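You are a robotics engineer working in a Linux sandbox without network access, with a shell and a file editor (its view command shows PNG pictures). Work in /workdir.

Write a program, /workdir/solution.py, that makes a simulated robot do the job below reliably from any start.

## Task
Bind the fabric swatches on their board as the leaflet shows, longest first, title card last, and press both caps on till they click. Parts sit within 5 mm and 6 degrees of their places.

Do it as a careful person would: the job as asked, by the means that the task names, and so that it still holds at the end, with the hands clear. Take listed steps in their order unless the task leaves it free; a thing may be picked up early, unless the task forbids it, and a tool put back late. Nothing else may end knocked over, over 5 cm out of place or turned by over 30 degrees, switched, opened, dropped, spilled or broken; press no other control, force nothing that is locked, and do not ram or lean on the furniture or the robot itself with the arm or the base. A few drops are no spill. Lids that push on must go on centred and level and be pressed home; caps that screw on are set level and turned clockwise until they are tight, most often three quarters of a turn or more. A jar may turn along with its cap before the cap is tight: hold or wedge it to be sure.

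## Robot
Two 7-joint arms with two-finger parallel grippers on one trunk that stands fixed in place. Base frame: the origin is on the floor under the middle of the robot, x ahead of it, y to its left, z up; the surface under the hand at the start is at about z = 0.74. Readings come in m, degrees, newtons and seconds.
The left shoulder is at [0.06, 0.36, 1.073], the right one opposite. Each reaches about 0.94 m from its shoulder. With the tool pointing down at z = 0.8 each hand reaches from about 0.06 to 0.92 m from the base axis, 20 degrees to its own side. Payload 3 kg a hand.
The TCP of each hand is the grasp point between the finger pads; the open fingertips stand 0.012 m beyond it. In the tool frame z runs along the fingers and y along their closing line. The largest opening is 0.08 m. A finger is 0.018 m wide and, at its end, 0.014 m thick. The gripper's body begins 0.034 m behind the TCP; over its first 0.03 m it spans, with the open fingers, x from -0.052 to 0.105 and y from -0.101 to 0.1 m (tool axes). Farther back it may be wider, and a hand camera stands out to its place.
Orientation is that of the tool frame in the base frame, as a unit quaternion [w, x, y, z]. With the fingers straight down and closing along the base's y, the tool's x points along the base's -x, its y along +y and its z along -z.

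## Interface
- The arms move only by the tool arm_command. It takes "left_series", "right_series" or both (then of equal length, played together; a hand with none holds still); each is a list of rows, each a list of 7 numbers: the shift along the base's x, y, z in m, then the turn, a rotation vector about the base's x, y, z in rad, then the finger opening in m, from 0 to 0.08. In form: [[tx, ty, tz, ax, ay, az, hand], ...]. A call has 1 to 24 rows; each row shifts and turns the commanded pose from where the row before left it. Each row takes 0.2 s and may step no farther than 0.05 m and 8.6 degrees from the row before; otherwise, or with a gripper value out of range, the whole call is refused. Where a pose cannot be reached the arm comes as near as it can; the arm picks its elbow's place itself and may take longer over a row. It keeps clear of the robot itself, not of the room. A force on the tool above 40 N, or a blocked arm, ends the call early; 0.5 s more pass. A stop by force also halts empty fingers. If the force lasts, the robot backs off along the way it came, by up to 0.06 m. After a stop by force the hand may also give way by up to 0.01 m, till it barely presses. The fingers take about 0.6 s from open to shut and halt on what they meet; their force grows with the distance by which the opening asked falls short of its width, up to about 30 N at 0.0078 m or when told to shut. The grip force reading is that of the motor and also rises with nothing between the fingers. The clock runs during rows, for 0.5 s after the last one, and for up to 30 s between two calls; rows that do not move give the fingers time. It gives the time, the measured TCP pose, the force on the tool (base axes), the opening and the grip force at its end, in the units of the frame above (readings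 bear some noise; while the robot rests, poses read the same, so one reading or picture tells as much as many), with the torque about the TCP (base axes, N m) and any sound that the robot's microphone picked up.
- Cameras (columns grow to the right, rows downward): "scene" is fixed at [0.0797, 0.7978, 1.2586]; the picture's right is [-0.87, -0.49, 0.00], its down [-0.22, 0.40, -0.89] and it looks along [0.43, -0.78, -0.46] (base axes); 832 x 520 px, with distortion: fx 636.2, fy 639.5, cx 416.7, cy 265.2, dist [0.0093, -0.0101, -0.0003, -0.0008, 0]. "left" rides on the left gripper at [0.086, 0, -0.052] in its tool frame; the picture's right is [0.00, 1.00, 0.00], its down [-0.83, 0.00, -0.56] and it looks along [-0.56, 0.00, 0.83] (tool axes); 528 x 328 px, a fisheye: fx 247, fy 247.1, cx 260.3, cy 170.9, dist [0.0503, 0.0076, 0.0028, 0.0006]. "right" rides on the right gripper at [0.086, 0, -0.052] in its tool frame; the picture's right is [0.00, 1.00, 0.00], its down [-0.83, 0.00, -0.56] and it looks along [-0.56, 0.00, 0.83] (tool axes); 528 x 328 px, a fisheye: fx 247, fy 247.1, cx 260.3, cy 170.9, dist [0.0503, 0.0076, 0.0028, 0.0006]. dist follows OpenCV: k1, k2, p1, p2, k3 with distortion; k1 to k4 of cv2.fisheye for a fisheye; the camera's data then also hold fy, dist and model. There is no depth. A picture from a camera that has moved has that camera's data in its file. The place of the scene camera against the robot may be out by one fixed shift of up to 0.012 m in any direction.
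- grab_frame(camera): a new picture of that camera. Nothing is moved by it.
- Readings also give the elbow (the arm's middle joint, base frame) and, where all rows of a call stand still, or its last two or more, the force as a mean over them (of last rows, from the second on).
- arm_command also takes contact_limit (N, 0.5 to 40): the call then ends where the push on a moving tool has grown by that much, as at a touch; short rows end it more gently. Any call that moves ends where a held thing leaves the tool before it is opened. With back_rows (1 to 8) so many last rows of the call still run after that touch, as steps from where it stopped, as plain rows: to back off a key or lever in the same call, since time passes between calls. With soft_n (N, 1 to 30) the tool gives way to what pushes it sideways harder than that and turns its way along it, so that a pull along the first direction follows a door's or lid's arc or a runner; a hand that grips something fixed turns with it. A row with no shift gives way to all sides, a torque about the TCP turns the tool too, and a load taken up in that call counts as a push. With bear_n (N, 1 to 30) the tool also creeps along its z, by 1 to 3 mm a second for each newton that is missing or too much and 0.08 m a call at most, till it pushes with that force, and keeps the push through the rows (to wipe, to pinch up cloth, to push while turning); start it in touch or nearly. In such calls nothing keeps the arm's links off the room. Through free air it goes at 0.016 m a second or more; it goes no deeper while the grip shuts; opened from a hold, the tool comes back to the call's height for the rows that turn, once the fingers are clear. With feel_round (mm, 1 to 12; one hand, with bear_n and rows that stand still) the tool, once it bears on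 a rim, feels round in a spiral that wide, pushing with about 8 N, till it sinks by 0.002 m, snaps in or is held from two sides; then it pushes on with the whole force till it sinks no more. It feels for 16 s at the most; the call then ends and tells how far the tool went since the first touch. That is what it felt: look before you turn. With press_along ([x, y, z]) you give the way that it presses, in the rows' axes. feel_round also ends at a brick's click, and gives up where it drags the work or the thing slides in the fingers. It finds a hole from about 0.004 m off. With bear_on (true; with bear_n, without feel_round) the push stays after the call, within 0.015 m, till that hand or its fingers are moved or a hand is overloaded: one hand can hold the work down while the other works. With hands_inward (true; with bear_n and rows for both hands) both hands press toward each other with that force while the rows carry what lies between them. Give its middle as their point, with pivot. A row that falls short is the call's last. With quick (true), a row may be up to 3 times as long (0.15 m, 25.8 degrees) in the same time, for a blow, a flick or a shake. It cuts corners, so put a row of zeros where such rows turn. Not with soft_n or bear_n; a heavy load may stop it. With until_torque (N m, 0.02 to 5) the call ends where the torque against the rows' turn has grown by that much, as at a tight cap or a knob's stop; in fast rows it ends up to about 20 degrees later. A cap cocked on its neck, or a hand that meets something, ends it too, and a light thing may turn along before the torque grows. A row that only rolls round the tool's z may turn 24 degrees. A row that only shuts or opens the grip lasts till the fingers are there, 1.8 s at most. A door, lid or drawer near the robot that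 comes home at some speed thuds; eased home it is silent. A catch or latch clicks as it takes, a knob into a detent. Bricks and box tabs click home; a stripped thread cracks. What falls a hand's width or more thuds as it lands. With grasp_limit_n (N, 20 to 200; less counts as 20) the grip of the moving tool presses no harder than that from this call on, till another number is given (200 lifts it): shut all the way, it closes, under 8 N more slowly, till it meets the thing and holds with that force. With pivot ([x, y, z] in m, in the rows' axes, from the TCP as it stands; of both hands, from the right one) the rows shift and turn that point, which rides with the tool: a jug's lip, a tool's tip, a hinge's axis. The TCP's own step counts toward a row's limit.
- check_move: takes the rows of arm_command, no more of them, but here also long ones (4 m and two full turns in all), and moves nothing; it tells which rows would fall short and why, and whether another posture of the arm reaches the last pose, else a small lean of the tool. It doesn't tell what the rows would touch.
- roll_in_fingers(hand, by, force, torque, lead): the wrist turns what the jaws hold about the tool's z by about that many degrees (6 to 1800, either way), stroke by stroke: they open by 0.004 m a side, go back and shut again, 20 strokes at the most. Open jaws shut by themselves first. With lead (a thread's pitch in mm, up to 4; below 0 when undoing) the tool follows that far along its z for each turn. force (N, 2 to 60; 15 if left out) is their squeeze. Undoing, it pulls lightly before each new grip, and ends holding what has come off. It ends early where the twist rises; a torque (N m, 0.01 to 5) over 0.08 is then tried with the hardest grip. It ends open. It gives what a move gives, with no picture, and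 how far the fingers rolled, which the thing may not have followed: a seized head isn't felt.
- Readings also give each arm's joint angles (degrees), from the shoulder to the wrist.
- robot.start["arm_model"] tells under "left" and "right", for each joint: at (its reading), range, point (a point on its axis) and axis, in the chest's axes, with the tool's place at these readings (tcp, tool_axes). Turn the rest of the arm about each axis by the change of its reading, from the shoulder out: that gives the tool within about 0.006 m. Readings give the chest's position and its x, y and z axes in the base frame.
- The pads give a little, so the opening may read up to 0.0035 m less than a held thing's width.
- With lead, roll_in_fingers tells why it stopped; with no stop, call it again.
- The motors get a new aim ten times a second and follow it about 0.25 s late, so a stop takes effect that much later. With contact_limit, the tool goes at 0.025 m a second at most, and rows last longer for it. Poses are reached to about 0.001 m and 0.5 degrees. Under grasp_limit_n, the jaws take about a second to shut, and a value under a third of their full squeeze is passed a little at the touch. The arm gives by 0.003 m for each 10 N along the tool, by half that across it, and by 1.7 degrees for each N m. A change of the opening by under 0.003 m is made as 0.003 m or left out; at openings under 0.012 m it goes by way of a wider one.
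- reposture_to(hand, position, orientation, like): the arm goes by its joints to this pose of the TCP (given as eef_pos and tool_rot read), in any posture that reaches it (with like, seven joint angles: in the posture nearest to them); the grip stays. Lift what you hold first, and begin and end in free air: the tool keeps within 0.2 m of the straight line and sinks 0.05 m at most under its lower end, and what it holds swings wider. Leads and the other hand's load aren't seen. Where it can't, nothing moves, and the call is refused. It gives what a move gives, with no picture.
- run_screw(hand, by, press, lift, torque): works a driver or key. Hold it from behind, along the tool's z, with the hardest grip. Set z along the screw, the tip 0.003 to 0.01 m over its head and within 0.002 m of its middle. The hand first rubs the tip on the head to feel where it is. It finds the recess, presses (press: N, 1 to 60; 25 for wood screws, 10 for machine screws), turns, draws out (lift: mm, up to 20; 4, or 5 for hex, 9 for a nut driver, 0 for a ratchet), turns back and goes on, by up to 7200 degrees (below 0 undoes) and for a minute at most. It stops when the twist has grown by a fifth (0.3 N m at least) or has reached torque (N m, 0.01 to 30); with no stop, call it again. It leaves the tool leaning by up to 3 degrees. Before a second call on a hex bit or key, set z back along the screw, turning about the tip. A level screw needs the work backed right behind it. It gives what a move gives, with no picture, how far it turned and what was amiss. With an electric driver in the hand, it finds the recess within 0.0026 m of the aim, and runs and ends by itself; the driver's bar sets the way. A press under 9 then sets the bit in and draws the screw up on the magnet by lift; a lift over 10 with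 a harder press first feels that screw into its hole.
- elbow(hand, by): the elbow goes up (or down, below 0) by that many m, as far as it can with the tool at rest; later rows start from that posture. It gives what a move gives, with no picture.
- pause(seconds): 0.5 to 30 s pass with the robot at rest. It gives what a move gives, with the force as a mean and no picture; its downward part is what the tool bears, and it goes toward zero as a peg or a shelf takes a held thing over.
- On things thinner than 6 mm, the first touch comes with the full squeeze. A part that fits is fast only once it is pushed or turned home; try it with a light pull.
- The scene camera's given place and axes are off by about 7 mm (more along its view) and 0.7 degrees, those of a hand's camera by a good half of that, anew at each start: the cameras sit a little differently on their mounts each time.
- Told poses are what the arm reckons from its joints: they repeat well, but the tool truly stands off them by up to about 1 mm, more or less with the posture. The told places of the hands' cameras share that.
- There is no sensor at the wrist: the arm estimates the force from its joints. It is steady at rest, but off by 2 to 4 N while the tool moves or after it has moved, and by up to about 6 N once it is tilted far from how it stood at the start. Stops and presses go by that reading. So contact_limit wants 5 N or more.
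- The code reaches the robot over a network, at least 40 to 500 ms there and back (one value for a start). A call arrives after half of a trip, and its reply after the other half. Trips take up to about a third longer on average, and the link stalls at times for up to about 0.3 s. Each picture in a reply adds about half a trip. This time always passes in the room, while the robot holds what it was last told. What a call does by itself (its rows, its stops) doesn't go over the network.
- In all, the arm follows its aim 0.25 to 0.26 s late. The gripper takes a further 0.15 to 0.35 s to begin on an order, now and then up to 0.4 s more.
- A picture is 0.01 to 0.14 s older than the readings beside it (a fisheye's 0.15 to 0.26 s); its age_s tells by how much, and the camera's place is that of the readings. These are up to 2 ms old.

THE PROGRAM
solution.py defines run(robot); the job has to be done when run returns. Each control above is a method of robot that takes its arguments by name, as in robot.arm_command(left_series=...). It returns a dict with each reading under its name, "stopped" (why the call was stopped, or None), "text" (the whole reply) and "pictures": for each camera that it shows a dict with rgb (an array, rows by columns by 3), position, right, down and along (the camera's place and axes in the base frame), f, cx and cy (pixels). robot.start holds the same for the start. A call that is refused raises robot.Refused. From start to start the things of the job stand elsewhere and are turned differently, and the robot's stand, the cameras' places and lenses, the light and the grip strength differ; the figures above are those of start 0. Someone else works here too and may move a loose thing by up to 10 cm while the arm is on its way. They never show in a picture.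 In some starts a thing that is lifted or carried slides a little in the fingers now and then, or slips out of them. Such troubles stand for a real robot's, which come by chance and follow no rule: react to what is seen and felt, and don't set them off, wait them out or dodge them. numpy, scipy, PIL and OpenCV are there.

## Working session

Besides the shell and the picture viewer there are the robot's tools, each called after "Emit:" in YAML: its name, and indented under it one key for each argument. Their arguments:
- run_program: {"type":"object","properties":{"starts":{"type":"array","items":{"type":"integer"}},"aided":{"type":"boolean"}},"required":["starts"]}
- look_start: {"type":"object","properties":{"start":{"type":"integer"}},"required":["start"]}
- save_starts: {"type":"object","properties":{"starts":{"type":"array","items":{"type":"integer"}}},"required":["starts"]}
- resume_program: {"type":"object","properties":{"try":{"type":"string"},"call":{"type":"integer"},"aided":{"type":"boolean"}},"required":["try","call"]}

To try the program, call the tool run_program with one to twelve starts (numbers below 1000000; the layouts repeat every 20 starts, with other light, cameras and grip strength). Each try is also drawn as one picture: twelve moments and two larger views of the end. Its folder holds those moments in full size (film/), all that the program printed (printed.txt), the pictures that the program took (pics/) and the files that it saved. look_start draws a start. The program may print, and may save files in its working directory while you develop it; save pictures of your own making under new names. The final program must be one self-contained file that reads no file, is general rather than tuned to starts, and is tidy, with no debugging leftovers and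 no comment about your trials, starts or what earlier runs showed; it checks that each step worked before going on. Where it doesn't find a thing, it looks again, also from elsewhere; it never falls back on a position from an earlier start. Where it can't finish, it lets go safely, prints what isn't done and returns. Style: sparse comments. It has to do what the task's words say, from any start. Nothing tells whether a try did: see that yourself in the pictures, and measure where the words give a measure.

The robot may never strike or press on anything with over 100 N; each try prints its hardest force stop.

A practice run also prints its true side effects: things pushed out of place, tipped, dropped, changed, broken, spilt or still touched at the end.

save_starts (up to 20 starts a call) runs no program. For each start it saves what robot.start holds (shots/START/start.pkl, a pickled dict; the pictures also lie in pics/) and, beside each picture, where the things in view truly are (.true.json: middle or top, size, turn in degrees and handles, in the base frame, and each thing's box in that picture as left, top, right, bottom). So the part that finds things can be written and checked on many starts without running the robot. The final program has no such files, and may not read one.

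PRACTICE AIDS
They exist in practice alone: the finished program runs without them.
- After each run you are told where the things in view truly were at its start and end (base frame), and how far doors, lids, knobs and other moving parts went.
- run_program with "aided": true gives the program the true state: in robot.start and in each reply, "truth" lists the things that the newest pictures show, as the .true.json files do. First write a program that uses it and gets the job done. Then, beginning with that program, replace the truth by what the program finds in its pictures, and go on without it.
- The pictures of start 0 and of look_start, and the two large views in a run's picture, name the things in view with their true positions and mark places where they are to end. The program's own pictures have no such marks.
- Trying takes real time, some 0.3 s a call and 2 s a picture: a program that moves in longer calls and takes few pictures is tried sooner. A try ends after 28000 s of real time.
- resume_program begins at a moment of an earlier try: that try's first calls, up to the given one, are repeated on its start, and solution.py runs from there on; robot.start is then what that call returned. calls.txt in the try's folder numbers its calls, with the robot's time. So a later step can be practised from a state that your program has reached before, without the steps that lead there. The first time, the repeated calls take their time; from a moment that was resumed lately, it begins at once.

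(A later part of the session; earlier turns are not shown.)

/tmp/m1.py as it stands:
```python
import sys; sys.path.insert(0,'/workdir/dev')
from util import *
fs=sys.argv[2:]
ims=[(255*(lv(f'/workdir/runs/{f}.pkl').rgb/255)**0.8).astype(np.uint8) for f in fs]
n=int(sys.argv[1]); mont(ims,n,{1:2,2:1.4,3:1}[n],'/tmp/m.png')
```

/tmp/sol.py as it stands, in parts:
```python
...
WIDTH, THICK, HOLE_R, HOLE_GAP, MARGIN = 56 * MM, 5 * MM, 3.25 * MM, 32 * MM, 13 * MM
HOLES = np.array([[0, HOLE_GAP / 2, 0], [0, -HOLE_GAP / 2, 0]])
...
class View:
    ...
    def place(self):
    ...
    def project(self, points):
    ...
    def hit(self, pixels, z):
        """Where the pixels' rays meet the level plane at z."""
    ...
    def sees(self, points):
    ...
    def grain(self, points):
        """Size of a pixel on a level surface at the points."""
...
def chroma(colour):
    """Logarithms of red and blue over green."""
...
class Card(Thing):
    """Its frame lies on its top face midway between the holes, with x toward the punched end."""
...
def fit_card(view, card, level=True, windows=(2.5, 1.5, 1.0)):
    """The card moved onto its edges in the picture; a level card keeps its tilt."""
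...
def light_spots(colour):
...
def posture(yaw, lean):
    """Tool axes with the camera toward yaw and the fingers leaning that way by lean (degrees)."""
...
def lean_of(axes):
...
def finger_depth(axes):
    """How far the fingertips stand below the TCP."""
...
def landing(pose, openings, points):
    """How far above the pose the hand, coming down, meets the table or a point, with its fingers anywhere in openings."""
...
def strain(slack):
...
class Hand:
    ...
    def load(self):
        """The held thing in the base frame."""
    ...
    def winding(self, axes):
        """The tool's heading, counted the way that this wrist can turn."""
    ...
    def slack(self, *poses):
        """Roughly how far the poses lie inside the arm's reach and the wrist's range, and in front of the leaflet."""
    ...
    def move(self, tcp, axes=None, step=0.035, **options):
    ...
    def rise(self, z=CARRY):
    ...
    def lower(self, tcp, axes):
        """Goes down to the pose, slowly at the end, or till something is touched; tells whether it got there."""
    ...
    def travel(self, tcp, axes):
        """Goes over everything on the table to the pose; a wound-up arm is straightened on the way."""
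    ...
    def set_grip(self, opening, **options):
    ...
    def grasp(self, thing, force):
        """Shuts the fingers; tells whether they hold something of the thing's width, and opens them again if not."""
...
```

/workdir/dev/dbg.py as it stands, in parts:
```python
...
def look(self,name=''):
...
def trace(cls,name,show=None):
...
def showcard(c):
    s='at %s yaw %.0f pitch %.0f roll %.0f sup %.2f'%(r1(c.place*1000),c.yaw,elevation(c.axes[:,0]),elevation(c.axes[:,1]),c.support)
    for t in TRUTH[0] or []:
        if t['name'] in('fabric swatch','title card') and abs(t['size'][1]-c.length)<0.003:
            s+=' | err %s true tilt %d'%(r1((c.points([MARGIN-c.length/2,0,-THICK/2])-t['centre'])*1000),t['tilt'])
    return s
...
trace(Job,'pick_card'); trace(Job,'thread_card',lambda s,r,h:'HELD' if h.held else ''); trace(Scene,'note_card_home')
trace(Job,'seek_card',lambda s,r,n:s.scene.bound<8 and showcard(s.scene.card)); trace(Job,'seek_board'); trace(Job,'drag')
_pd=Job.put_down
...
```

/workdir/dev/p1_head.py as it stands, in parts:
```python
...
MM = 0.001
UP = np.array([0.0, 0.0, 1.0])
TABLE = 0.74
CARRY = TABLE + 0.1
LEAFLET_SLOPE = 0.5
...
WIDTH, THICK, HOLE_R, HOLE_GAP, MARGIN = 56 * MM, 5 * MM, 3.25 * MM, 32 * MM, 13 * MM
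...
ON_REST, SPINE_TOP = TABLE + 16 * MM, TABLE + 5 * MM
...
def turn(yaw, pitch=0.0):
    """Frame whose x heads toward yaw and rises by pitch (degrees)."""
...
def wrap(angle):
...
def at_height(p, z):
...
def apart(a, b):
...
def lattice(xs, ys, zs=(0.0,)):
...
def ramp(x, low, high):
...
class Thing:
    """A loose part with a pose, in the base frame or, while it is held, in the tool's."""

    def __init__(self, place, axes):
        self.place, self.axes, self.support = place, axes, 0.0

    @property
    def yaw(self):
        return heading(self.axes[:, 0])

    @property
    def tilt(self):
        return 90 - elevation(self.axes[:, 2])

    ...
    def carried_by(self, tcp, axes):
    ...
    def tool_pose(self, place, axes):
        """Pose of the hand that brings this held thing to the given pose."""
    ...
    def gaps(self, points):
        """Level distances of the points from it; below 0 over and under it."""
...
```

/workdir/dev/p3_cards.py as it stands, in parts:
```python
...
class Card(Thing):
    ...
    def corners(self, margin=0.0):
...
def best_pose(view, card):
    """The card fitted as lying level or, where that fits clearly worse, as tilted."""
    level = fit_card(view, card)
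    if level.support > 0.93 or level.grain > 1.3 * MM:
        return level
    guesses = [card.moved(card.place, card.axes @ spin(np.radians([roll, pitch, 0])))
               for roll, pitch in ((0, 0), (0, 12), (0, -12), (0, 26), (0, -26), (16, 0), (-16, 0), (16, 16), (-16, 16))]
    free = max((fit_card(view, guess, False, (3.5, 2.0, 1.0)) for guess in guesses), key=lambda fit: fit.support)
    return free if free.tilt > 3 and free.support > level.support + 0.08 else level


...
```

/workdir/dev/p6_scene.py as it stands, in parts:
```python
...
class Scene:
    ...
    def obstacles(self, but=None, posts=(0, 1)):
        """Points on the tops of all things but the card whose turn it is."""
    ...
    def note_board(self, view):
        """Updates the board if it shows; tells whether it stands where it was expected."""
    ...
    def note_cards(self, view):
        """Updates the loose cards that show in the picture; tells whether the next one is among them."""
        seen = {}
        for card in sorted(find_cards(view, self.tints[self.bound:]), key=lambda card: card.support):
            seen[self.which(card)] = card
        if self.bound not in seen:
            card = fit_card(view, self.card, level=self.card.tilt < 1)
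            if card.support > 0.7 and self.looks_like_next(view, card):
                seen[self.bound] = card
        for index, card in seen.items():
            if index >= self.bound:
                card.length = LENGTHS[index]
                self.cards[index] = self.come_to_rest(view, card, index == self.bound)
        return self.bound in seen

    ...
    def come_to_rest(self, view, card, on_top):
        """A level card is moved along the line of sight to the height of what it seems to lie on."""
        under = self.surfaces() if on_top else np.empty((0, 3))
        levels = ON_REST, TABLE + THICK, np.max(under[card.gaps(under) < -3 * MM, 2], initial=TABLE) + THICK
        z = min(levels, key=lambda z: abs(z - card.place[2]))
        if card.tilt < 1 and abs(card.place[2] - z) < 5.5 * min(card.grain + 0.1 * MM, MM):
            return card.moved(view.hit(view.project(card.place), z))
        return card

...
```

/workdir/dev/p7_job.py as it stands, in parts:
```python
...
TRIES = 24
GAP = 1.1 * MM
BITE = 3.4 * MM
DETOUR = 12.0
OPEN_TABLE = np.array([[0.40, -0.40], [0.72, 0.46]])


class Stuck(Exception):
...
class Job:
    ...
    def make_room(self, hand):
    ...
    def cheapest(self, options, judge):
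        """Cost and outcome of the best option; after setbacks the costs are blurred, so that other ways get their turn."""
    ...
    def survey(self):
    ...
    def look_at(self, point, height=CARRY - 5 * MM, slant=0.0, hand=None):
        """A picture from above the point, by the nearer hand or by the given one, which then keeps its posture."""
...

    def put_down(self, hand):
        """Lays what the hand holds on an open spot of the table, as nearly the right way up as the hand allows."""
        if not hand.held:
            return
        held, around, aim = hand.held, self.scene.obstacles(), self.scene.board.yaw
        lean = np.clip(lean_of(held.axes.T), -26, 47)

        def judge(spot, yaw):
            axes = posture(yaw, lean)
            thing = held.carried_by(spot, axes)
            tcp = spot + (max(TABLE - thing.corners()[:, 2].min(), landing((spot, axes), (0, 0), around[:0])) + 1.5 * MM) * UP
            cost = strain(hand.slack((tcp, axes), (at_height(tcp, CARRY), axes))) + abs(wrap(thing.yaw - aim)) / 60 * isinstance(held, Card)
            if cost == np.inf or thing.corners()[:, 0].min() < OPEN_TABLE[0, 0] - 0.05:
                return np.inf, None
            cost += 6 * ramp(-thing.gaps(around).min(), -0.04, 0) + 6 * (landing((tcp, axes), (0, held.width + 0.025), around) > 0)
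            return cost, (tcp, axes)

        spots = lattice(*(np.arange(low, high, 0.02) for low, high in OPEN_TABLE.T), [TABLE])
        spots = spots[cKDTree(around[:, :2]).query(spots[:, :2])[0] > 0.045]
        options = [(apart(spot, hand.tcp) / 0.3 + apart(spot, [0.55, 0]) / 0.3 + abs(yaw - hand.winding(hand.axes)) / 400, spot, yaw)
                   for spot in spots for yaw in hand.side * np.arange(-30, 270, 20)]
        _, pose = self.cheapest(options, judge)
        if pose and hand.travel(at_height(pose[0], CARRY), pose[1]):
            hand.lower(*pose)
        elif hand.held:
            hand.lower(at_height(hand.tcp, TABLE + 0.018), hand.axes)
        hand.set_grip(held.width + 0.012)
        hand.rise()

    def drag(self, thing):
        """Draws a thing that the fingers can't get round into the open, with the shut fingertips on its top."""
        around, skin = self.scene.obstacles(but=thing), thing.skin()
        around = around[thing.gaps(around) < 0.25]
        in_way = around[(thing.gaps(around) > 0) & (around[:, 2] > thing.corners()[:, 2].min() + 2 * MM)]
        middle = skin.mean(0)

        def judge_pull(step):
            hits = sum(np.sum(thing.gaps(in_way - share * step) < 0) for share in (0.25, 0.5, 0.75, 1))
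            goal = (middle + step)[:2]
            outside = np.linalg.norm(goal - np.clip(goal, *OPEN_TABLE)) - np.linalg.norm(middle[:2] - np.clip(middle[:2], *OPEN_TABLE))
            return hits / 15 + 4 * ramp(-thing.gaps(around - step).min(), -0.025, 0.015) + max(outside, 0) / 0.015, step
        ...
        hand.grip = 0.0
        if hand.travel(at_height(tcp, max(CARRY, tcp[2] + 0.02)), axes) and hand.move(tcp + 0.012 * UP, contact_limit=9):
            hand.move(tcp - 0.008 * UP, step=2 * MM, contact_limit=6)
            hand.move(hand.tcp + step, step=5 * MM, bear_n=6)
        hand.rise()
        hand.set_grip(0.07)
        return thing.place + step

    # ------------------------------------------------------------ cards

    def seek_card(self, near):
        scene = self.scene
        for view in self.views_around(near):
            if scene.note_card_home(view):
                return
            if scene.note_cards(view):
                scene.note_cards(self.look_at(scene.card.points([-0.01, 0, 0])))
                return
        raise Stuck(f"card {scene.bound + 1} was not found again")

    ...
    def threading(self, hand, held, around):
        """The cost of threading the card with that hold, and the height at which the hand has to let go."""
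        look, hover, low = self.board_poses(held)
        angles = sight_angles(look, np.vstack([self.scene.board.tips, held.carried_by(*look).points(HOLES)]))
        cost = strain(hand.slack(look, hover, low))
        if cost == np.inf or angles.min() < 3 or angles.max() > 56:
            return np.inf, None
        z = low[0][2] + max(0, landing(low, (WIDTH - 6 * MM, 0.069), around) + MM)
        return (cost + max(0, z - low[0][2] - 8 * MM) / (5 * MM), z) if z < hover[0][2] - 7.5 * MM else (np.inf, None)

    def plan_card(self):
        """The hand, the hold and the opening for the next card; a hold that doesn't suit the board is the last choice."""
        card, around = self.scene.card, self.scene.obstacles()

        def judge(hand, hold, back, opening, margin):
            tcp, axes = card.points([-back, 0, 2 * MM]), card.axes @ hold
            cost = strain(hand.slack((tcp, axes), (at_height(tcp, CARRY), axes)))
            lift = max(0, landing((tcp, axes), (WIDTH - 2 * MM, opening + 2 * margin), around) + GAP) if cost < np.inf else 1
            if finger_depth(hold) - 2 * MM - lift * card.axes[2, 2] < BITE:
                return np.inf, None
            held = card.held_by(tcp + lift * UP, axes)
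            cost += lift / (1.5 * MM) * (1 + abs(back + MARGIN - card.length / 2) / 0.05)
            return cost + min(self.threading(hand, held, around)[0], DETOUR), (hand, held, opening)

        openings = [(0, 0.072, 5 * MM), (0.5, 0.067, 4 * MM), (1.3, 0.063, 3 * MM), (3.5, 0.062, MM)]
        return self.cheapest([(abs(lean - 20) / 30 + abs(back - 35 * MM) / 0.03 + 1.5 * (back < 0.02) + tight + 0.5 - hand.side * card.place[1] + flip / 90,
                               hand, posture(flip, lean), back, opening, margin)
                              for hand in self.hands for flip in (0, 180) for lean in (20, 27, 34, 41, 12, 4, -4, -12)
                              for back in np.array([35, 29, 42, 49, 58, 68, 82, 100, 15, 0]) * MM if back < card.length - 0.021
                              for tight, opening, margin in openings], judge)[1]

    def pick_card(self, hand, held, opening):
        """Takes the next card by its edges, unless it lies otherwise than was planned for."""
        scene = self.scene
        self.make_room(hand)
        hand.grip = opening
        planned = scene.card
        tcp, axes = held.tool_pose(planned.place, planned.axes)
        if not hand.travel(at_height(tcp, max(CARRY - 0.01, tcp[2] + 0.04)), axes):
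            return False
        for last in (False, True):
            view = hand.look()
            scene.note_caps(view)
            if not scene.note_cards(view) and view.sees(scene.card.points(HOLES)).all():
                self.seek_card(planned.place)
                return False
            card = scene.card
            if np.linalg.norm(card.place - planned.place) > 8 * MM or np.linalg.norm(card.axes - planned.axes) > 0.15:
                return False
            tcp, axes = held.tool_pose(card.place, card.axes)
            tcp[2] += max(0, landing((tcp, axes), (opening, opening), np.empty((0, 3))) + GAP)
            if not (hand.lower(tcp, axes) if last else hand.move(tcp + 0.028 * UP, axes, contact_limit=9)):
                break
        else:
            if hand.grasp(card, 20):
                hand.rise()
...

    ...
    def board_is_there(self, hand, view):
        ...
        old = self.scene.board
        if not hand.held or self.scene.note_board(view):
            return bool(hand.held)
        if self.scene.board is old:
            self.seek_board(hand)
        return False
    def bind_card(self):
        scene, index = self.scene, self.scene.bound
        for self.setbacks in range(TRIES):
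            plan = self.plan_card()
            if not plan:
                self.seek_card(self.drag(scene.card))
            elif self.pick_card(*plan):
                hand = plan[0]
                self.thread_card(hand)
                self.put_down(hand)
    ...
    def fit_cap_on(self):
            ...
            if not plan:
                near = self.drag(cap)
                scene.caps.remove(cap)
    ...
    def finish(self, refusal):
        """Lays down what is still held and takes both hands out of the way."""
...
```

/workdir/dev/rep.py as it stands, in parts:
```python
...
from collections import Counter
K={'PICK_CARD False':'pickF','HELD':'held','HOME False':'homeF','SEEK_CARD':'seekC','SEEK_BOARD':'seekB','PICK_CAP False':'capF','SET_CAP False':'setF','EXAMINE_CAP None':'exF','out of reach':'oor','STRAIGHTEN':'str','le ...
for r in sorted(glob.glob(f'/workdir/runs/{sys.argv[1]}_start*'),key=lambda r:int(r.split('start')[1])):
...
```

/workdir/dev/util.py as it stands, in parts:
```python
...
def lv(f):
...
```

Emit:
run_program:
  starts: [0]
  aided: true

```text
start 0: the program ran to its end; ended at 42 s after 110 calls; force stops 0; side effects: none; picture: runs/020_start0/film.png
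truly, at the start (base frame, m): swatch board middle [0.463, -0.126, 0.771], turned 93.0 degrees; fabric swatch middle [0.673, -0.177, 0.753], turned -84.0 degrees; fabric swatch middle [0.514, 0.301, 0.753], turned -72.0 degrees; fabric swatch middle [0.568, 0.135, 0.753], turned -72.0 degrees; fabric swatch middle [0.69, -0.35, 0.753], turned -84.0 degrees; fabric swatch middle [0.487, 0.383, 0.753], turned -72.0 degrees; fabric swatch middle [0.664, -0.09, 0.753], turned -84.0 degrees; fabric swatch middle [0.541, 0.218, 0.753], turned -72.0 degrees; title card middle [0.682, -0.263, 0.753], turned -84.0 degrees; brass cap middle [0.696, 0.055, 0.748], turned -76.0 degrees; brass cap middle [0.69, 0.004, 0.748], turned -61.0 degrees; card rest middle [0.528, 0.259, 0.745], turned -72.0 degrees; card rest middle [0.677, -0.22, 0.745], turned -84.0 degrees; swatch leaflet middle [0.869, 0.092, 0.873], turned -91.0 degrees
truly, at the end (base frame, m): swatch board middle [0.463, -0.126, 0.771], turned 93.0 degrees; fabric swatch middle [0.673, -0.177, 0.753], turned -84.0 degrees; fabric swatch middle [0.514, 0.301, 0.753], turned -72.0 degrees; fabric swatch middle [0.568, 0.135, 0.753], turned -72.0 degrees; fabric swatch middle [0.69, -0.35, 0.753], turned -84.0 degrees; fabric swatch middle [0.487, 0.383, 0.753], turned -72.0 degrees; fabric swatch middle [0.664, -0.09, 0.753], turned -84.0 degrees; fabric swatch middle [0.541, 0.218, 0.753], turned -72.0 degrees; title card middle [0.682, -0.263, 0.753], turned -84.0 degrees; brass cap middle [0.696, 0.055, 0.748], turned -76.0 degrees; brass cap middle [0.69, 0.004, 0.748], turned -61.0 degrees; card rest middle [0.677, -0.22, 0.745], turned -84.0 degrees; card rest middle [0.528, 0.259, 0.745], turned -72.0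 degrees; swatch leaflet middle [0.869, 0.092, 0.873], turned -91.0 degrees; mitten pack middle [0.59, -0.78, 0.748], turned -4.0 degrees; folded bib middle [0.45, -0.78, 0.748], turned 3.0 degrees
ts end (1 is at the shoulder); short by 0.004 m and 3.0 degrees; no clear posture reaches the last pose from here; it does with the tool turned by [0.0, -17.0, -25.0] degrees about the base axes)', 'truth': [{'name': 'swatch board', 'centre': [0.463, -0.126, 0.771], 'size': [0.072, 0.195, 0.062], 'yaw': 93.0, 'tilt': 0, 'foot_top_z': [0.74, 0.802]}, {'name': 'fabric swatch', 'centre': [0.673, -0.177, 0.753], 'size': [0.056, 0.168, 0.005], 'yaw': -84.0, 'tilt': 0, 'foot_top_z': [0.751, 0.756]}, {'name': 'fabric swatch', 'centre': [0.514, 0.301, 0.753], 'size': [0.056, 0.153, 0.005], 'yaw': -72.0, 'tilt': 0, 'foot_top_z': [0.751, 0.756]}, {'name': 'fabric swatch', 'centre': [0.568, 0.135, 0.753], 'size': [0.056, 0.138, 0.005], 'yaw': -72.0, 'tilt': 0, 'foot_top_z': [0.751, 0.756]}, {'name': 'fabric swatch', 'centre': [0.69, -0.35, 0.753], 'size': [0.056, 0.123, 0.005], 'yaw': -84.0, 'tilt': 0, 'foot_top_z': [0.751, 0.756]}, {'name': 'fabric swatch', 'centre': [0.487, 0.383, 0.753], 'size': [0.056, 0.108, 0.005], 'yaw': -72.0, 'tilt': 0, 'foot_top_z': [0.751, 0.756]}, {'name': 'fabric swatch', 'centre': [0.664, -0.09, 0.753], 'size': [0.056, 0.093, 0.005], 'yaw': -84.0, 'tilt': 0, 'foot_top_z': [0.751, 0.756]}, {'name': 'fabric swatch', 'centre': [0.541, 0.218, 0.753], 'size': [0.056, 0.078, 0.005], 'yaw': -72.0, 'tilt': 0, 'foot_top_z': [0.751, 0.756]}, {'name': 'title card', 'centre': [0.682, -0.263, 0.753], 'size': [0.056, 0.063, 0.005], 'yaw': -84.0, 'tilt': 0, 'foot_top_z': [0.751, 0.756]}, {'name': 'brass cap', 'centre': [0.696, 0.055, 0.748], 'size': [0.017, 0.017, 0.016],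 'yaw': -76.0, 'tilt': 0, 'foot_top_z': [0.74, 0.756]}, {'name': 'brass cap', 'centre': [0.69, 0.004, 0.748], 'size': [0.017, 0.017, 0.016], 'yaw': -61.0, 'tilt': 0, 'foot_top_z': [0.74, 0.756]}, {'name': 'card rest', 'centre': [0.677, -0.22, 0.745], 'size': [0.3, 0.11, 0.011], 'yaw': -84.0, 'tilt': 0, 'foot_top_z': [0.74, 0.751]}, {'name': 'card rest', 'centre': [0.528, 0.259, 0.745], 'size': [0.3, 0.11, 0.011], 'yaw': -72.0, 'tilt': 0, 'foot_top_z': [0.74, 0.751]}, {'name': 'swatch leaflet', 'centre': [0.869, 0.092, 0.873], 'size': [0.42, 0.193, 0.265], 'yaw': -91.0, 'tilt': 0, 'foot_top_z': [0.74, 1.005]}, {'name': 'mitten pack', 'centre': [0.59, -0.78, 0.748], 'size': [0.07, 0.042, 0.017], 'yaw': -4.0, 'tilt': 0, 'foot_top_z': [0.74, 0.757]}, {'name': 'folded bib', 'centre': [0.45, -0.78, 0.748], 'size': [0.076, 0.044, 0.017], 'yaw': 3.0, 'tilt': 0, 'foot_top_z': [0.74, 0.757]}]}
```

```bash
cd /workdir && python - <<'E'
import pickle,re
o=pickle.load(open('runs/020_start0/reach.pkl','rb'))
print(o[0][5][:400]); print(o[5][5][:400])
cur=None
for x,y,yaw,s,sm,t in o:
    if (x,y)!=cur: print(); print(x,y,end=': '); cur=(x,y)
    m=re.findall(r'short by (\S+) m and (\S+) deg',t); j=re.findall(r'joint (\d)',t); row=re.findall(r'rows? (\d+)',t)
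    print('%d[%d]%s'%(yaw,s*1000,'ok' if not m else 'X'+(row[0] if row else '')+'j'+''.join(sorted(set(j)))),end=' ')
E
```

```text
every row is in reach
every row is in reach

0.45 0.38: -30[26]ok 0[89]ok 30[152]ok 60[197]ok 90[113]ok 120[10]ok 150[3]ok 180[3]X10j5 210[3]ok 240[3]ok 270[11]ok 
0.45 0.18: -30[84]ok 0[149]ok 30[211]ok 60[126]ok 90[23]ok 120[3]ok 150[3]X10j5 180[3]ok 210[3]ok 240[23]ok 270[-51]ok 
0.45 0.0: -30[65]ok 0[106]ok 30[179]ok 60[84]ok 90[3]ok 120[3]ok 150[3]ok 180[3]ok 210[67]ok 240[-12]ok 270[-86]ok 
0.57 0.38: -30[23]ok 0[81]ok 30[101]ok 60[159]ok 90[131]ok 120[25]ok 150[3]ok 180[3]X10j5 210[3]ok 240[8]ok 270[25]ok 
0.57 0.18: -30[54]ok 0[61]ok 30[111]ok 60[167]ok 90[61]ok 120[3]ok 150[3]ok 180[3]ok 210[3]ok 240[51]ok 270[-28]ok 
0.57 0.0: -30[-30]X10j 0[1]ok 30[70]ok 60[134]ok 90[23]ok 120[3]ok 150[3]ok 180[3]ok 210[62]ok 240[14]ok 270[-63]ok 
0.69 0.38: -30[-10]X10j7 0[-37]X10j 30[-15]X10j 60[46]ok 90[131]ok 120[51]ok 150[3]ok 180[3]ok 210[3]ok 240[37]ok 270[34]ok 
0.69 0.18: -30[-56]X10j 0[-55]X10j 30[-7]X10j 60[71]ok 90[104]ok 120[3]ok 150[3]ok 180[3]ok 210[3]ok 240[71]ok 270[-12]ok 
0.69 0.0: -30[-132]X8j 0[-107]X8j 30[-41]X9j 60[45]ok 90[74]ok 120[3]ok 150[3]ok 180[3]ok 210[72]ok 240[35]ok 270[-45]X9j7 
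```

```bash
cd /workdir/dev && python - <<'E'
import re
def sub(f,a,b):
    s=open(f).read(); assert s.count(a)==1,(f,a,s.count(a)); open(f,'w').write(s.replace(a,b))
sub('p1_head.py','''    """A loose part with a pose, in the base frame or, while it is held, in the tool's."""

''','''    """A loose part with a pose, in the base frame or, while it is held, in the tool's."""

    face_down = False

''')
s=open('p7_job.py').read()
a=s.index('    def put_down(self, hand):'); b=s.index('    # ------------------------------------------------------------ cards')
s=s[:a]+'''    def put_down(self, hand):
        """Lays what the hand holds on an open spot of the table; a face-down card is stood on end there to tip over."""
        if not hand.held:
            return
        held, around, aim = hand.held, self.scene.obstacles(), self.scene.board.yaw + 180 * hand.held.face_down
        lean = np.clip(lean_of(held.axes.T), -26, 47)

        def judge(spot, yaw):
            axes = posture(yaw, lean)
            lying = held.carried_by(spot, axes)
            if held.face_down:
                axes = posture(yaw, lean - TIP_OVER)
                spot = lying.skin().mean(0) - (held.length / 2 - 0.015) * turn(yaw)[:, 0]
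            depth = TABLE - held.carried_by(spot, axes).corners()[:, 2].min()
            tcp = spot + (max(depth, landing((spot, axes), (0, 0), NOTHING)) + 1.5 * MM) * UP
            cost = strain(hand.slack((tcp, axes), (at_height(tcp, tcp[2] + 0.08), axes)))
            if cost == np.inf or lying.corners()[:, 0].min() < OPEN_TABLE[0, 0] - 0.05:
                return np.inf, None
            cost += abs(wrap(lying.yaw - aim)) / 60 * isinstance(held, Card) + 6 * ramp(-lying.gaps(around).min(), -0.04, 0)
            return cost + 6 * (landing((tcp, axes), (0, held.width + 0.025), around) > 0), (tcp, axes)

        spots = lattice(*(np.arange(low, high, 0.02) for low, high in OPEN_TABLE.T), [TABLE])
        spots = spots[cKDTree(around[:, :2]).query(spots[:, :2])[0] > 0.045]
        options = [(apart(spot, hand.tcp) / 0.3 + apart(spot, [0.55, 0]) / 0.3 + abs(yaw - hand.winding(hand.axes)) / 400, spot, yaw)
                   for spot in spots for yaw in hand.side * np.arange(-30, 270, 20)]
        _, pose = self.cheapest(options, judge)
        if pose and hand.travel(pose[0] + 0.08 * UP, pose[1]):
            hand.lower(*pose)
        elif hand.held:
            hand.lower(at_height(hand.tcp, TABLE + 0.018), hand.axes)
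        hand.set_grip(held.width + 0.012)
        if held.face_down:
            hand.move(hand.tcp - 0.04 * hand.axes[:, 2] + 0.04 * UP, step=0.01, contact_limit=9)
        hand.rise()

    def shove(self, thing):
        """Moves a thing that the fingers can't get round into the open: pushed by its edge, or drawn by its top."""
        around, skin = self.scene.obstacles(but=thing), thing.skin()
        around = around[thing.gaps(around) < 0.3]
        others, middle = cKDTree(around[:, :2]), skin.mean(0)
        up = thing.axes[:, 2] if isinstance(thing, Card) else UP
        underside, propped = (thing.corners() @ up).min(), thing.gaps(around).min() < -2 * MM

        def hits(shift):
            return np.sum((thing.gaps(around - shift) < 0) & ((around - shift) @ up > underside + 2.5 * MM))

        def outside(point):
            return apart(point, np.clip(point[:2], *OPEN_TABLE))

        def trouble(step):
            crowded = np.mean(others.query((skin + step)[:, :2])[0] < 0.025)
            bumps = max(hits(share * step) for share in (0.25, 0.5, 0.75, 1)) - hits(0)
            return 8 * crowded + max(bumps, 0) / 8 + max(outside(middle + step) - outside(middle), 0) / 0.015

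        def judge(hand, axes, step, drawn):
            way = step / np.linalg.norm(step)
            rim = skin[skin @ way < (skin @ way).min() + 3 * MM]
            tcp = middle if drawn else rim.mean(0) - 0.017 * way
            cost = strain(hand.slack(*[(at_height(tcp + share * step, z), axes) for share in (0, 1) for z in (ON_REST, CARRY)]))
            if cost == np.inf:
                return cost, None
            lowest = max(landing((tcp + share * step, axes), (0, 0.008), around) for share in np.linspace(0, 1, 7)) + GAP
            if drawn:
                lift = landing((tcp, axes), (0, 0), skin)
                return cost + 8 * (lowest > lift), (hand, tcp + lift * UP, axes, step, drawn)
            bite = np.percentile(rim[:, 2], 60) - (tcp[2] + lowest - finger_depth(axes))
            return (cost if bite > 2.5 * MM else np.inf), (hand, tcp + lowest * UP, axes, step + 0.008 * way, drawn)

        options = []
        for angle in range(0, 360, 45):
            yaw = thing.yaw + angle
            for far in (0.03, 0.06, 0.09, 0.13):
                step = far * turn(yaw)[:, 0]
                cost = far / 0.06 + trouble(step)
                options += [(cost + extra + abs(lean) / 15 + 1 - hand.side * middle[1], hand, posture(yaw + flip, lean), step, drawn)
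                            for hand in self.hands for flip in (0, 180) for lean in (0, 12, -12, 24)
                            for drawn, extra in ((False, angle % 90 / 15), (True, 1.5 + 8 * propped))]
        _, plan = self.cheapest(options, judge)
        if not plan:
            raise Stuck("a part lies out of reach")
        hand, tcp, axes, step, drawn = plan
        self.make_room(hand)
        hand.grip = 0.0
        if hand.travel(at_height(tcp, max(CARRY, tcp[2] + 0.02)), axes) and hand.move(tcp + 0.015 * UP, contact_limit=9):
            if drawn:
                hand.move(tcp - 0.008 * UP, step=2 * MM, contact_limit=6)
                hand.move(hand.tcp + step, step=5 * MM, bear_n=6)
            elif hand.lower(tcp, axes):
                hand.move(hand.tcp + step, step=7 * MM, contact_limit=9)
        near = thing.place + (hand.tcp - tcp) * [1, 1, 0]
        hand.rise()
        hand.set_grip(0.07)
        return near

'''+s[b:]
open('p7_job.py','w').write(s)
sub('p7_job.py','DETOUR = 12.0\n','DETOUR = 12.0\nTIP_OVER = 103\n')
sub('p7_job.py','landing((tcp, axes), (opening, opening), np.empty((0, 3)))','landing((tcp, axes), (opening, opening), NOTHING)')
sub('p6_scene.py','if on_top else np.empty((0, 3))','if on_top else NOTHING')
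sub('p1_head.py','TABLE = 0.74\n','NOTHING = np.empty((0, 3))\nTABLE = 0.74\n')
sub('p7_job.py','if cost == np.inf or angles.min() < 3','if cost == np.inf or held.face_down or angles.min() < 3')
s=open('p7_job.py').read()
a=s.index('        openings = [(0, 0.072'); b=s.index('    def pick_card(')
s=s[:a]+'''        def awkwardness(flip, lean, back):
            if not card.face_down:
                return abs(lean - 20) / 30 + abs(back - 35 * MM) / 0.03 + 1.5 * (back < 0.02) + flip / 90
            ahead = card.length - MARGIN - back if flip else MARGIN + back
            return (47 - lean) / 5 + abs(ahead - 0.075) / 0.015

        leans = (47, 41) if card.face_down else (20, 27, 34, 41, 12, 4, -4, -12)
        backs = [back for back in np.array([35, 29, 42, 49, 58, 68, 82, 100, 15, 0]) * MM if back < card.length - 0.021]
        openings = [(0, 0.072, 5 * MM), (0.5, 0.067, 4 * MM), (1.3, 0.063, 3 * MM), (3.5, 0.062, MM)]
        options = [(awkwardness(flip, lean, back) + tight + 0.5 - hand.side * card.place[1], hand, posture(flip, lean), back, *opening)
                   for hand in self.hands for flip in (0, 180) for lean in leans for back in backs for tight, *opening in openings]
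        return self.cheapest(options, judge)[1]

'''+s[b:]
open('p7_job.py','w').write(s)
sub('p7_job.py','near = self.drag(cap)','near = self.shove(cap)')
sub('p7_job.py','''        scene, index = self.scene, self.scene.bound
        for self.setbacks in range(TRIES):
            plan = self.plan_card()
            if not plan:
                self.seek_card(self.drag(scene.card))
            elif self.pick_card(*plan):
                hand = plan[0]
''','''        scene, index, misses = self.scene, self.scene.bound, 0
        for self.setbacks in range(TRIES):
            plan = self.plan_card() if misses < 4 else None
            misses += 1
            if not plan:
                misses = 0
                self.seek_card(self.shove(scene.card) if self.setbacks else scene.card.place)
            elif self.pick_card(*plan):
                hand, misses = plan[0], 0
''')
sub('p7_job.py','''                return
            if scene.note_cards(view):
''','''                return
            scene.note_board(view)
            if scene.note_cards(view):
''')
sub('p6_scene.py','''            if index >= self.bound:
                card.length''','''            old = self.cards[index]
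            moved = apart(view.hit(view.project(card.place), old.place[2]), old.place) > 8 * MM or abs(wrap(card.yaw - old.yaw)) > 8
            if index == self.bound or (index > self.bound and moved):
                card.length''')
sub('p3_cards.py','''    if level.support > 0.93 or level.grain > 1.3 * MM:''','''    margin = 0.02 + 0.06 * ramp(level.grain, 0.7 * MM, 1.1 * MM)
    if level.support + margin > 0.99 or level.grain > 1.3 * MM:''')
sub('p3_cards.py','free.tilt > 3 and free.support > level.support + 0.08','free.tilt > 4 and free.support > level.support + margin')
sub('dbg.py',"trace(Job,'drag')","trace(Job,'shove')")
sub('rep.py',"'DRAG':'drag'","'SHOVE':'shove'")
sub('dbg.py',"    s='at %s yaw %.0f pitch","    s='DOWN '*int(c.face_down)+'at %s yaw %.0f pitch")
E
cat > x_flip.py <<'E'


def run(robot):
    job=Job(robot); job.survey(); scene=job.scene
    for index in (2,6,7):
        scene.bound=0
        scene.cards[0],scene.cards[index]=scene.cards[index],scene.cards[0]
        scene.tints[0],scene.tints[index]=scene.tints[index],scene.tints[0]
        Thing.face_down=True
        card=scene.card
        plan=job.plan_card()
        if plan:
            hand,held,opening=plan
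            job.make_room(hand); hand.grip=opening
            tcp,axes=held.tool_pose(card.place,card.axes)
            hand.travel(at_height(tcp,0.83),axes); hand.look(); hand.move(tcp+0.028*UP); hand.look(); hand.lower(tcp,axes); hand.grasp(card,20); hand.rise(); hand.look()
            job.put_down(hand); hand.look()
            Thing.face_down=False
            p=at_height(hand.tcp,TABLE)
            job.look_at(p,0.89); job.look_at(p)
            scene.cards[0]=card.moved(at_height(hand.released.place,0.745))
        scene.cards[0],scene.cards[index]=scene.cards[index],scene.cards[0]
        scene.tints[0],scene.tints[index]=scene.tints[index],scene.tints[0]
    job.finish(robot.Refused)
E
./mk.sh dbg.py x_flip.py
```

```text
(no output)
```

Emit:
run_program:
  starts: [0]
  aided: true

```text
start 0: the program ran to its end; ended at 204 s after 93 calls; force stops 0; side effects: none; picture: runs/021_start0/film.png
truly, at the start (base frame, m): swatch board middle [0.463, -0.126, 0.771], turned 93.0 degrees; fabric swatch middle [0.673, -0.177, 0.753], turned -84.0 degrees; fabric swatch middle [0.514, 0.301, 0.753], turned -72.0 degrees; fabric swatch middle [0.568, 0.135, 0.753], turned -72.0 degrees; fabric swatch middle [0.69, -0.35, 0.753], turned -84.0 degrees; fabric swatch middle [0.487, 0.383, 0.753], turned -72.0 degrees; fabric swatch middle [0.664, -0.09, 0.753], turned -84.0 degrees; fabric swatch middle [0.541, 0.218, 0.753], turned -72.0 degrees; title card middle [0.682, -0.263, 0.753], turned -84.0 degrees; brass cap middle [0.696, 0.055, 0.748], turned -76.0 degrees; brass cap middle [0.69, 0.004, 0.748], turned -61.0 degrees; card rest middle [0.528, 0.259, 0.745], turned -72.0 degrees; card rest middle [0.677, -0.22, 0.745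], turned -84.0 degrees; swatch leaflet middle [0.869, 0.092, 0.873], turned -91.0 degrees
truly, at the end (base frame, m): swatch board middle [0.463, -0.126, 0.771], turned 93.0 degrees; fabric swatch middle [0.673, -0.177, 0.753], turned -84.0 degrees; fabric swatch middle [0.514, 0.301, 0.753], turned -72.0 degrees; fabric swatch middle [0.449, 0.015, 0.742], turned -60.0 degrees; fabric swatch middle [0.69, -0.35, 0.753], turned -84.0 degrees; fabric swatch middle [0.487, 0.383, 0.753], turned -72.0 degrees; fabric swatch middle [0.664, -0.09, 0.753], turned -84.0 degrees; fabric swatch middle [0.581, -0.001, 0.742], turned -40.0 degrees; title card middle [0.52, -0.251, 0.742], turned -74.0 degrees; brass cap middle [0.696, 0.055, 0.748], turned -76.0 degrees; brass cap middle [0.69, 0.004, 0.748], turned -61.0 degrees; card rest middle [0.528, 0.259, 0.745], turned -72.0 degrees; card rest middle [0.677, -0.22, 0.745], turned -84.0 degrees; mitten pack middle [0.59, -0.78, 0.748], turned -4.0 degrees; folded bib middle [0.45, -0.78, 0.748], turned 3.0 degrees
```

```bash
cd /workdir && sed -n '/PLAN_CARD/,$p' runs/021_start0/log.txt | cut -c1-170 | head -48; python /tmp/m1.py 3 021_start0/v016 021_start0/v019 021_start0/v021 021_start0/v023 021_start0/v025 021_start0/v027 021_start0/v029 021_start0/v031 021_start0/v033
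```

```text
PLAN_CARD 0 left pos [-35.0, 0.0, 2.0] lean 47.0 roll 0.0 yaw 0.0 op 0.072 DOWN at [621.5, 151.4, 756.0] yaw 18 pitch 0 roll 0 sup 0.00 | err [0.3, -1.1, 0.5] true tilt 0
  play r 13  -> [0.5799, -0.4403, 0.9198] hd -35 ln 5 F [-1.2, -0.8, 1.0] op 0.08 t 66.0   
  play l 29  -> [0.588, 0.1403, 0.8297] hd 198 ln 47 F [6.1, 0.8, -1.9] op 0.072 t 73.0   
  look v016.pkl
  play l 3  -> [0.5882, 0.1404, 0.7859] hd 198 ln 47 F [4.7, 1.2, -0.7] op 0.072 t 74.4   
  look v017.pkl
  play l 7 {'contact_limit': 9} -> [0.5884, 0.1407, 0.7575] hd 198 ln 47 F [6.1, 0.4, -0.9] op 0.072 t 77.4   
  play l 4 {'grasp_limit_n': 20} -> [0.5885, 0.1407, 0.7576] hd 198 ln 47 F [6.2, 0.4, -0.9] op 0.0557 t 79.7   
  play l 4  -> [0.5886, 0.1407, 0.8402] hd 198 ln 47 F [6.3, -1.0, -1.6] op 0.0557 t 81.1   
  look v018.pkl
PUT_DOWN
  play l 20  -> [0.4878, 0.0364, 0.9099] hd 210 ln -56 F [1.0, -1.9, 0.0] op 0.0557 t 88.9   
  play l 9 {'contact_limit': 9} -> [0.4881, 0.0367, 0.8287] hd 210 ln -56 F [1.8, -0.8, 2.0] op 0.0557 t 93.7   
  play l 4  -> [0.4881, 0.0367, 0.8287] hd 210 ln -56 F [1.8, -0.8, 2.2] op 0.0675 t 95.5   
  play l 9 {'contact_limit': 9} -> [0.459, 0.0199, 0.8903] hd 210 ln -56 F [1.0, -1.2, -0.2] op 0.0675 t 99.1  ['heard: thud'] 
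  look v019.pkl
STRAIGHTEN left
  play l 31  -> [0.5226, 0.2449, 0.9199] hd 117 ln -24 F [2.7, -0.7, -0.2] op 0.0675 t 103.8   ['left hand out of reach, approached as far as the arm can: row 18 (row 18:
  play l 15  -> [0.4091, 0.049, 0.8907] hd -31 ln 12 F [3.8, 0.3, 1.0] op 0.0675 t 114.2   
  look v020.pkl
  play l 5  -> [0.4163, 0.0456, 0.8348] hd -30 ln 4 F [4.3, -0.6, 1.7] op 0.0675 t 116.0   
  look v021.pkl
PLAN_CARD 0 left pos [-0.0, -0.0, 2.0] lean 47.0 roll 0.0 yaw 0.0 op 0.072 DOWN at [566.2, 225.2, 756.0] yaw 18 pitch 0 roll 0 sup 0.00 | err [0.5, -1.0, 0.5] true tilt 0
  play l 39  -> [0.5656, 0.2258, 0.8305] hd 198 ln 47 F [7.5, 0.7, -1.4] op 0.0715 t 125.6   
  look v022.pkl
  play l 3  -> [0.5666, 0.225, 0.7856] hd 198 ln 47 F [5.6, -0.5, -1.3] op 0.0715 t 126.9   
  look v023.pkl
  play l 7 {'contact_limit': 9} -> [0.566, 0.225, 0.7576] hd 198 ln 47 F [5.4, -0.9, -1.2] op 0.0715 t 129.8   
  play l 4 {'grasp_limit_n': 20} -> [0.566, 0.225, 0.7577] hd 198 ln 47 F [5.3, -0.9, -1.3] op 0.0557 t 132.0   
  play l 4  -> [0.5659, 0.2254, 0.8401] hd 198 ln 47 F [6.3, -0.1, -3.4] op 0.0557 t 133.5   
  look v024.pkl
PUT_DOWN
  play l 20  -> [0.5995, 0.0187, 0.8878] hd 230 ln -56 F [0.8, -1.2, 2.0] op 0.0557 t 140.1   
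  play l 9 {'contact_limit': 9} -> [0.5988, 0.0182, 0.8085] hd 230 ln -56 F [2.6, -0.2, 1.8] op 0.0557 t 144.9   
  play l 4  -> [0.5988, 0.0182, 0.8075] hd 230 ln -56 F [2.5, 0.0, 2.7] op 0.0677 t 146.7   
  play l 9 {'contact_limit': 9} -> [0.5773, -0.0066, 0.8701] hd 230 ln -56 F [2.0, -2.2, 1.1] op 0.0677 t 150.4   
  look v025.pkl
  play l 34  -> [0.5805, 0.4404, 0.9207] hd 35 ln 5 F [2.9, -1.0, 0.2] op 0.0677 t 159.2   
  play r 13  -> [0.5199, -0.0326, 0.8893] hd 24 ln 20 F [-0.2, -1.2, 1.5] op 0.08 t 166.0   
  look v026.pkl
  play r 5  -> [0.5209, -0.0312, 0.8351] hd 25 ln 12 F [-1.0, 0.0, 1.8] op 0.08 t 167.8   
  look v027.pkl
PLAN_CARD 0 right pos [-35.0, -0.0, 2.0] lean 47.0 roll 0.0 yaw -0.0 op 0.072 DOWN at [699.0, -262.4, 756.0] yaw 6 pitch 0 roll 0 sup 0.00 | err [-1.4, -1.3, 0.5] true ti
  play r 13  -> [0.6639, -0.2665, 0.8306] hd 6 ln 47 F [-1.9, 0.8, 1.9] op 0.072 t 171.3   
  look v028.pkl
  play r 3  -> [0.6645, -0.265, 0.786] hd 6 ln 47 F [-1.4, 0.8, 1.7] op 0.072 t 172.7   
  look v029.pkl
  play r 7 {'contact_limit': 9} -> [0.6644, -0.2661, 0.758] hd 6 ln 47 F [-1.1, 0.8, 1.5] op 0.072 t 175.6   
```

View /tmp/m.png

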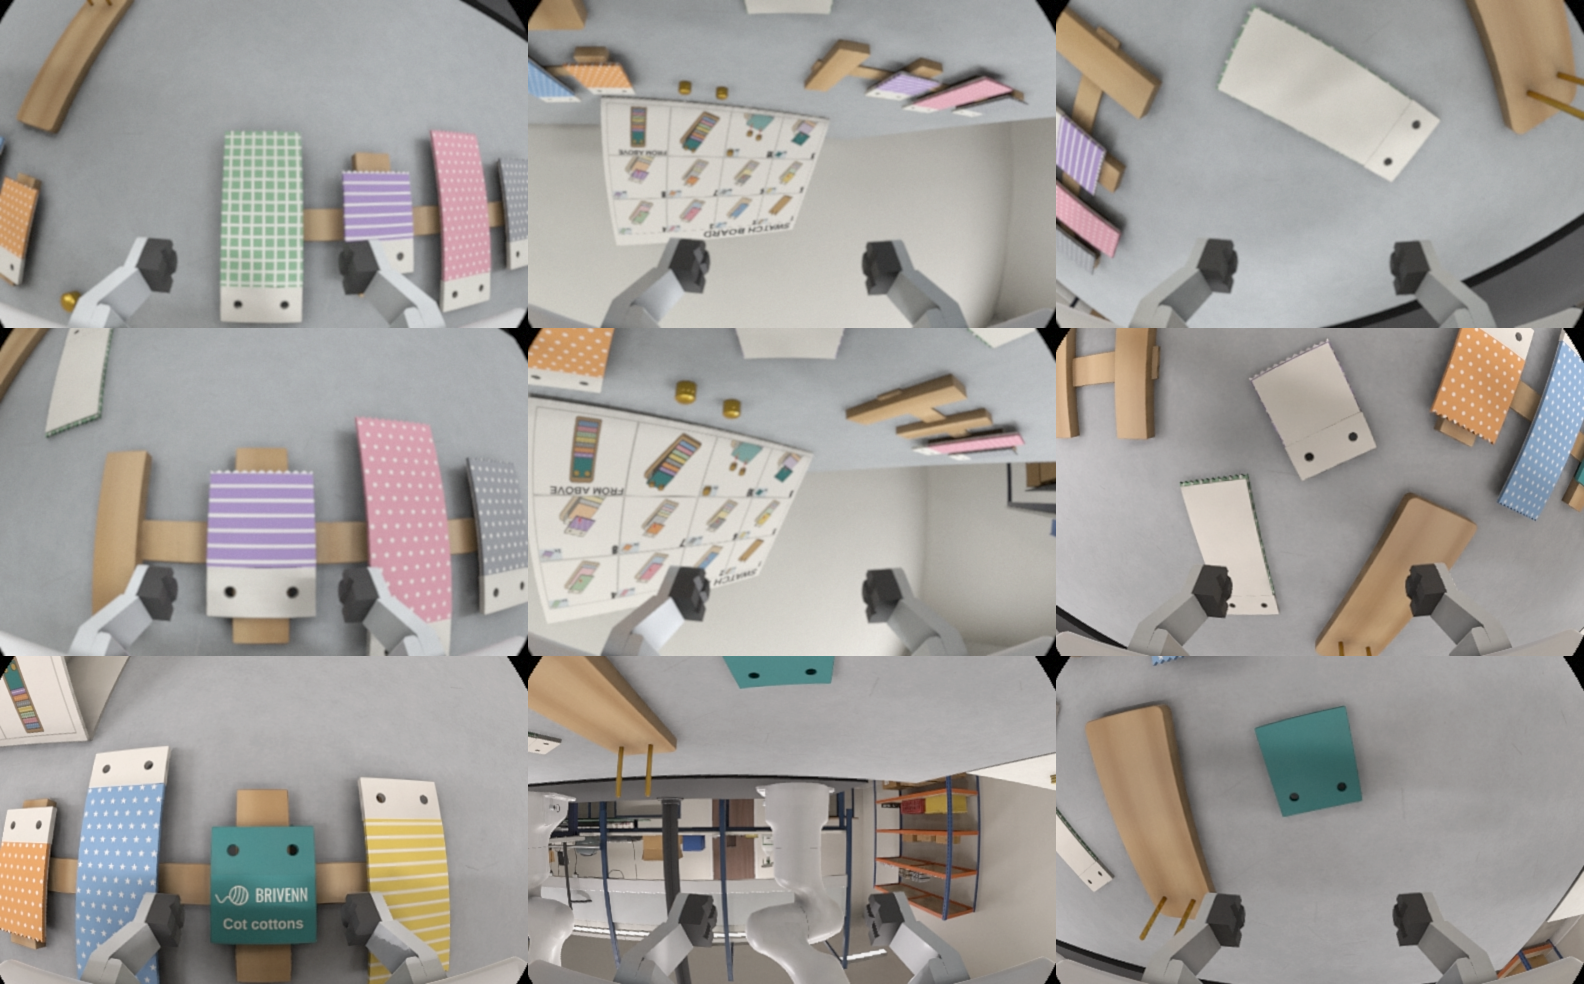

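```bash
cd /workdir && cat > /tmp/t6.py <<'E'
import sys; sys.path.insert(0,'/workdir/dev')
from util import *
import random
def feats(view,card):
    points = card.points(lattice(np.arange(-42, 10) * MM, np.arange(-23, 24) * MM)).reshape(52, 47, 3)
    colour, shown = view.colour(points), view.sees(points)
    if shown[:26].mean()<0.5 or shown[-4:].mean()<0.5: return None
    body, header = (np.median(colour[rows][shown[rows]],0) for rows in (np.s_[:26],np.s_[-4:]))
    return np.percentile(light_spots(colour)[:26][shown[:26]],95), np.linalg.norm(chroma(body)-chroma(header)), np.log((body[1]+6)/(header[1]+6))
random.seed(0)
fs=glob.glob('/workdir/runs/01[5-7]_start*/v*.pkl'); random.shuffle(fs); fs=fs[:900]+sorted(glob.glob('/workdir/runs/021_start0/v*.pkl'))[16:]+[f'/workdir/runs/019_start12/v{n}.pkl' for n in range(105,113)]
R={}
for f in fs:
    try: v=lv(f)
    except Exception: continue
    if not np.any(v.camera.error) or not v.truth: continue
    for t in v.truth:
        if t['name'] in('fabric swatch','title card') and (t['tilt']<2 or t['tilt']>178):
            down=t['tilt']>90; L=t['size'][1]
            if not down and abs(t['centre'][2]-0.753)>0.001 and t['name']!='title card': continue
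            best=None
            for side in ((90,-90) if down or L<0.07 else (90,)):
                y=t['yaw']+side; c=Card(np.array(t['centre'])+turn(y)[:,0]*(L/2-MARGIN)+[0,0,THICK/2],turn(y),L,L<0.07)
                if not v.sees(c.points(HOLES)).all() or v.grain(c.place)>1.6*MM: continue
                c=fit_card(v,c)
                if best is None or c.support>best.support: best=c
            if best is None or best.support<0.6: continue
            x=feats(v,best)
            if x: R.setdefault((down,round(L*1000),int(best.grain>1.0*MM)),[]).append((*x,best.support))
for k in sorted(R):
    a=np.array(R[k]); print(k,len(a),'marks',np.round(np.percentile(a[:,0],[0,5,50,100]),3),'chroma',np.round(np.percentile(a[:,1],[0,100]),2),'light',np.round(np.percentile(a[:,2],[0,100]),2),'sup %.2f'%a[:,3].min())
E
python /tmp/t6.py
```

```text
(False, 63, 0) 156 marks [0.068 0.105 0.167 0.255] chroma [0.   0.45] light [-0.53  0.64] sup 0.61
(False, 63, 1) 20 marks [0.044 0.062 0.12  0.164] chroma [0.   0.18] light [-0.17  0.33] sup 0.68
(False, 78, 0) 82 marks [0.135 0.162 0.204 0.256] chroma [0.23 0.41] light [-1.05 -0.18] sup 0.79
(False, 78, 1) 89 marks [0.098 0.151 0.185 0.257] chroma [0.27 0.42] light [-0.63 -0.28] sup 0.78
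(False, 93, 0) 81 marks [0.124 0.149 0.166 0.183] chroma [0.38 0.61] light [-0.86 -0.13] sup 0.85
(False, 93, 1) 63 marks [0.093 0.097 0.151 0.187] chroma [0.49 0.6 ] light [-0.53 -0.22] sup 0.86
(False, 108, 0) 48 marks [0.16  0.176 0.194 0.226] chroma [0.03 0.12] light [-0.84 -0.02] sup 0.86
(False, 108, 1) 3 marks [0.126 0.126 0.13  0.133] chroma [0.06 0.08] light [-0.35 -0.32] sup 0.89
(False, 123, 0) 21 marks [0.122 0.132 0.153 0.187] chroma [0.46 0.72] light [-0.61  0.29] sup 0.94
(False, 123, 1) 24 marks [0.102 0.114 0.134 0.166] chroma [0.41 0.62] light [-0.29  0.03] sup 0.71
(False, 138, 0) 73 marks [0.012 0.201 0.255 0.303] chroma [0.01 0.29] light [-0.7   0.19] sup 0.82
(False, 138, 1) 38 marks [0.15  0.171 0.226 0.279] chroma [0.13 0.17] light [-0.29 -0.03] sup 0.77
(False, 153, 0) 19 marks [0.091 0.104 0.112 0.121] chroma [0.34 0.4 ] light [-0.92 -0.01] sup 0.84
(False, 153, 1) 4 marks [0.073 0.073 0.075 0.093] chroma [0.34 0.34] light [-0.38 -0.33] sup 1.00
(False, 168, 0) 25 marks [0.144 0.146 0.162 0.177] chroma [0.33 0.39] light [-0.88 -0.08] sup 0.94
(False, 168, 1) 1 marks [0.134 0.134 0.134 0.134] chroma [0.33 0.33] light [-0.26 -0.26] sup 1.00
(True, 63, 0) 10 marks [0.007 0.008 0.018 0.02 ] chroma [0.   0.06] light [-0.26  0.23] sup 0.82
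(True, 78, 0) 2 marks [0.006 0.006 0.006 0.006] chroma [0.01 0.01] light [-0.12 -0.07] sup 0.83
(True, 78, 1) 1 marks [0.005 0.005 0.005 0.005] chroma [0. 0.] light [-0.02 -0.02] sup 0.98
(True, 138, 0) 2 marks [0.006 0.006 0.006 0.007] chroma [0.   0.01] light [-0.12 -0.06] sup 0.90
(True, 138, 1) 1 marks [0.004 0.004 0.004 0.004] chroma [0. 0.] light [0.02 0.02] sup 0.96
```

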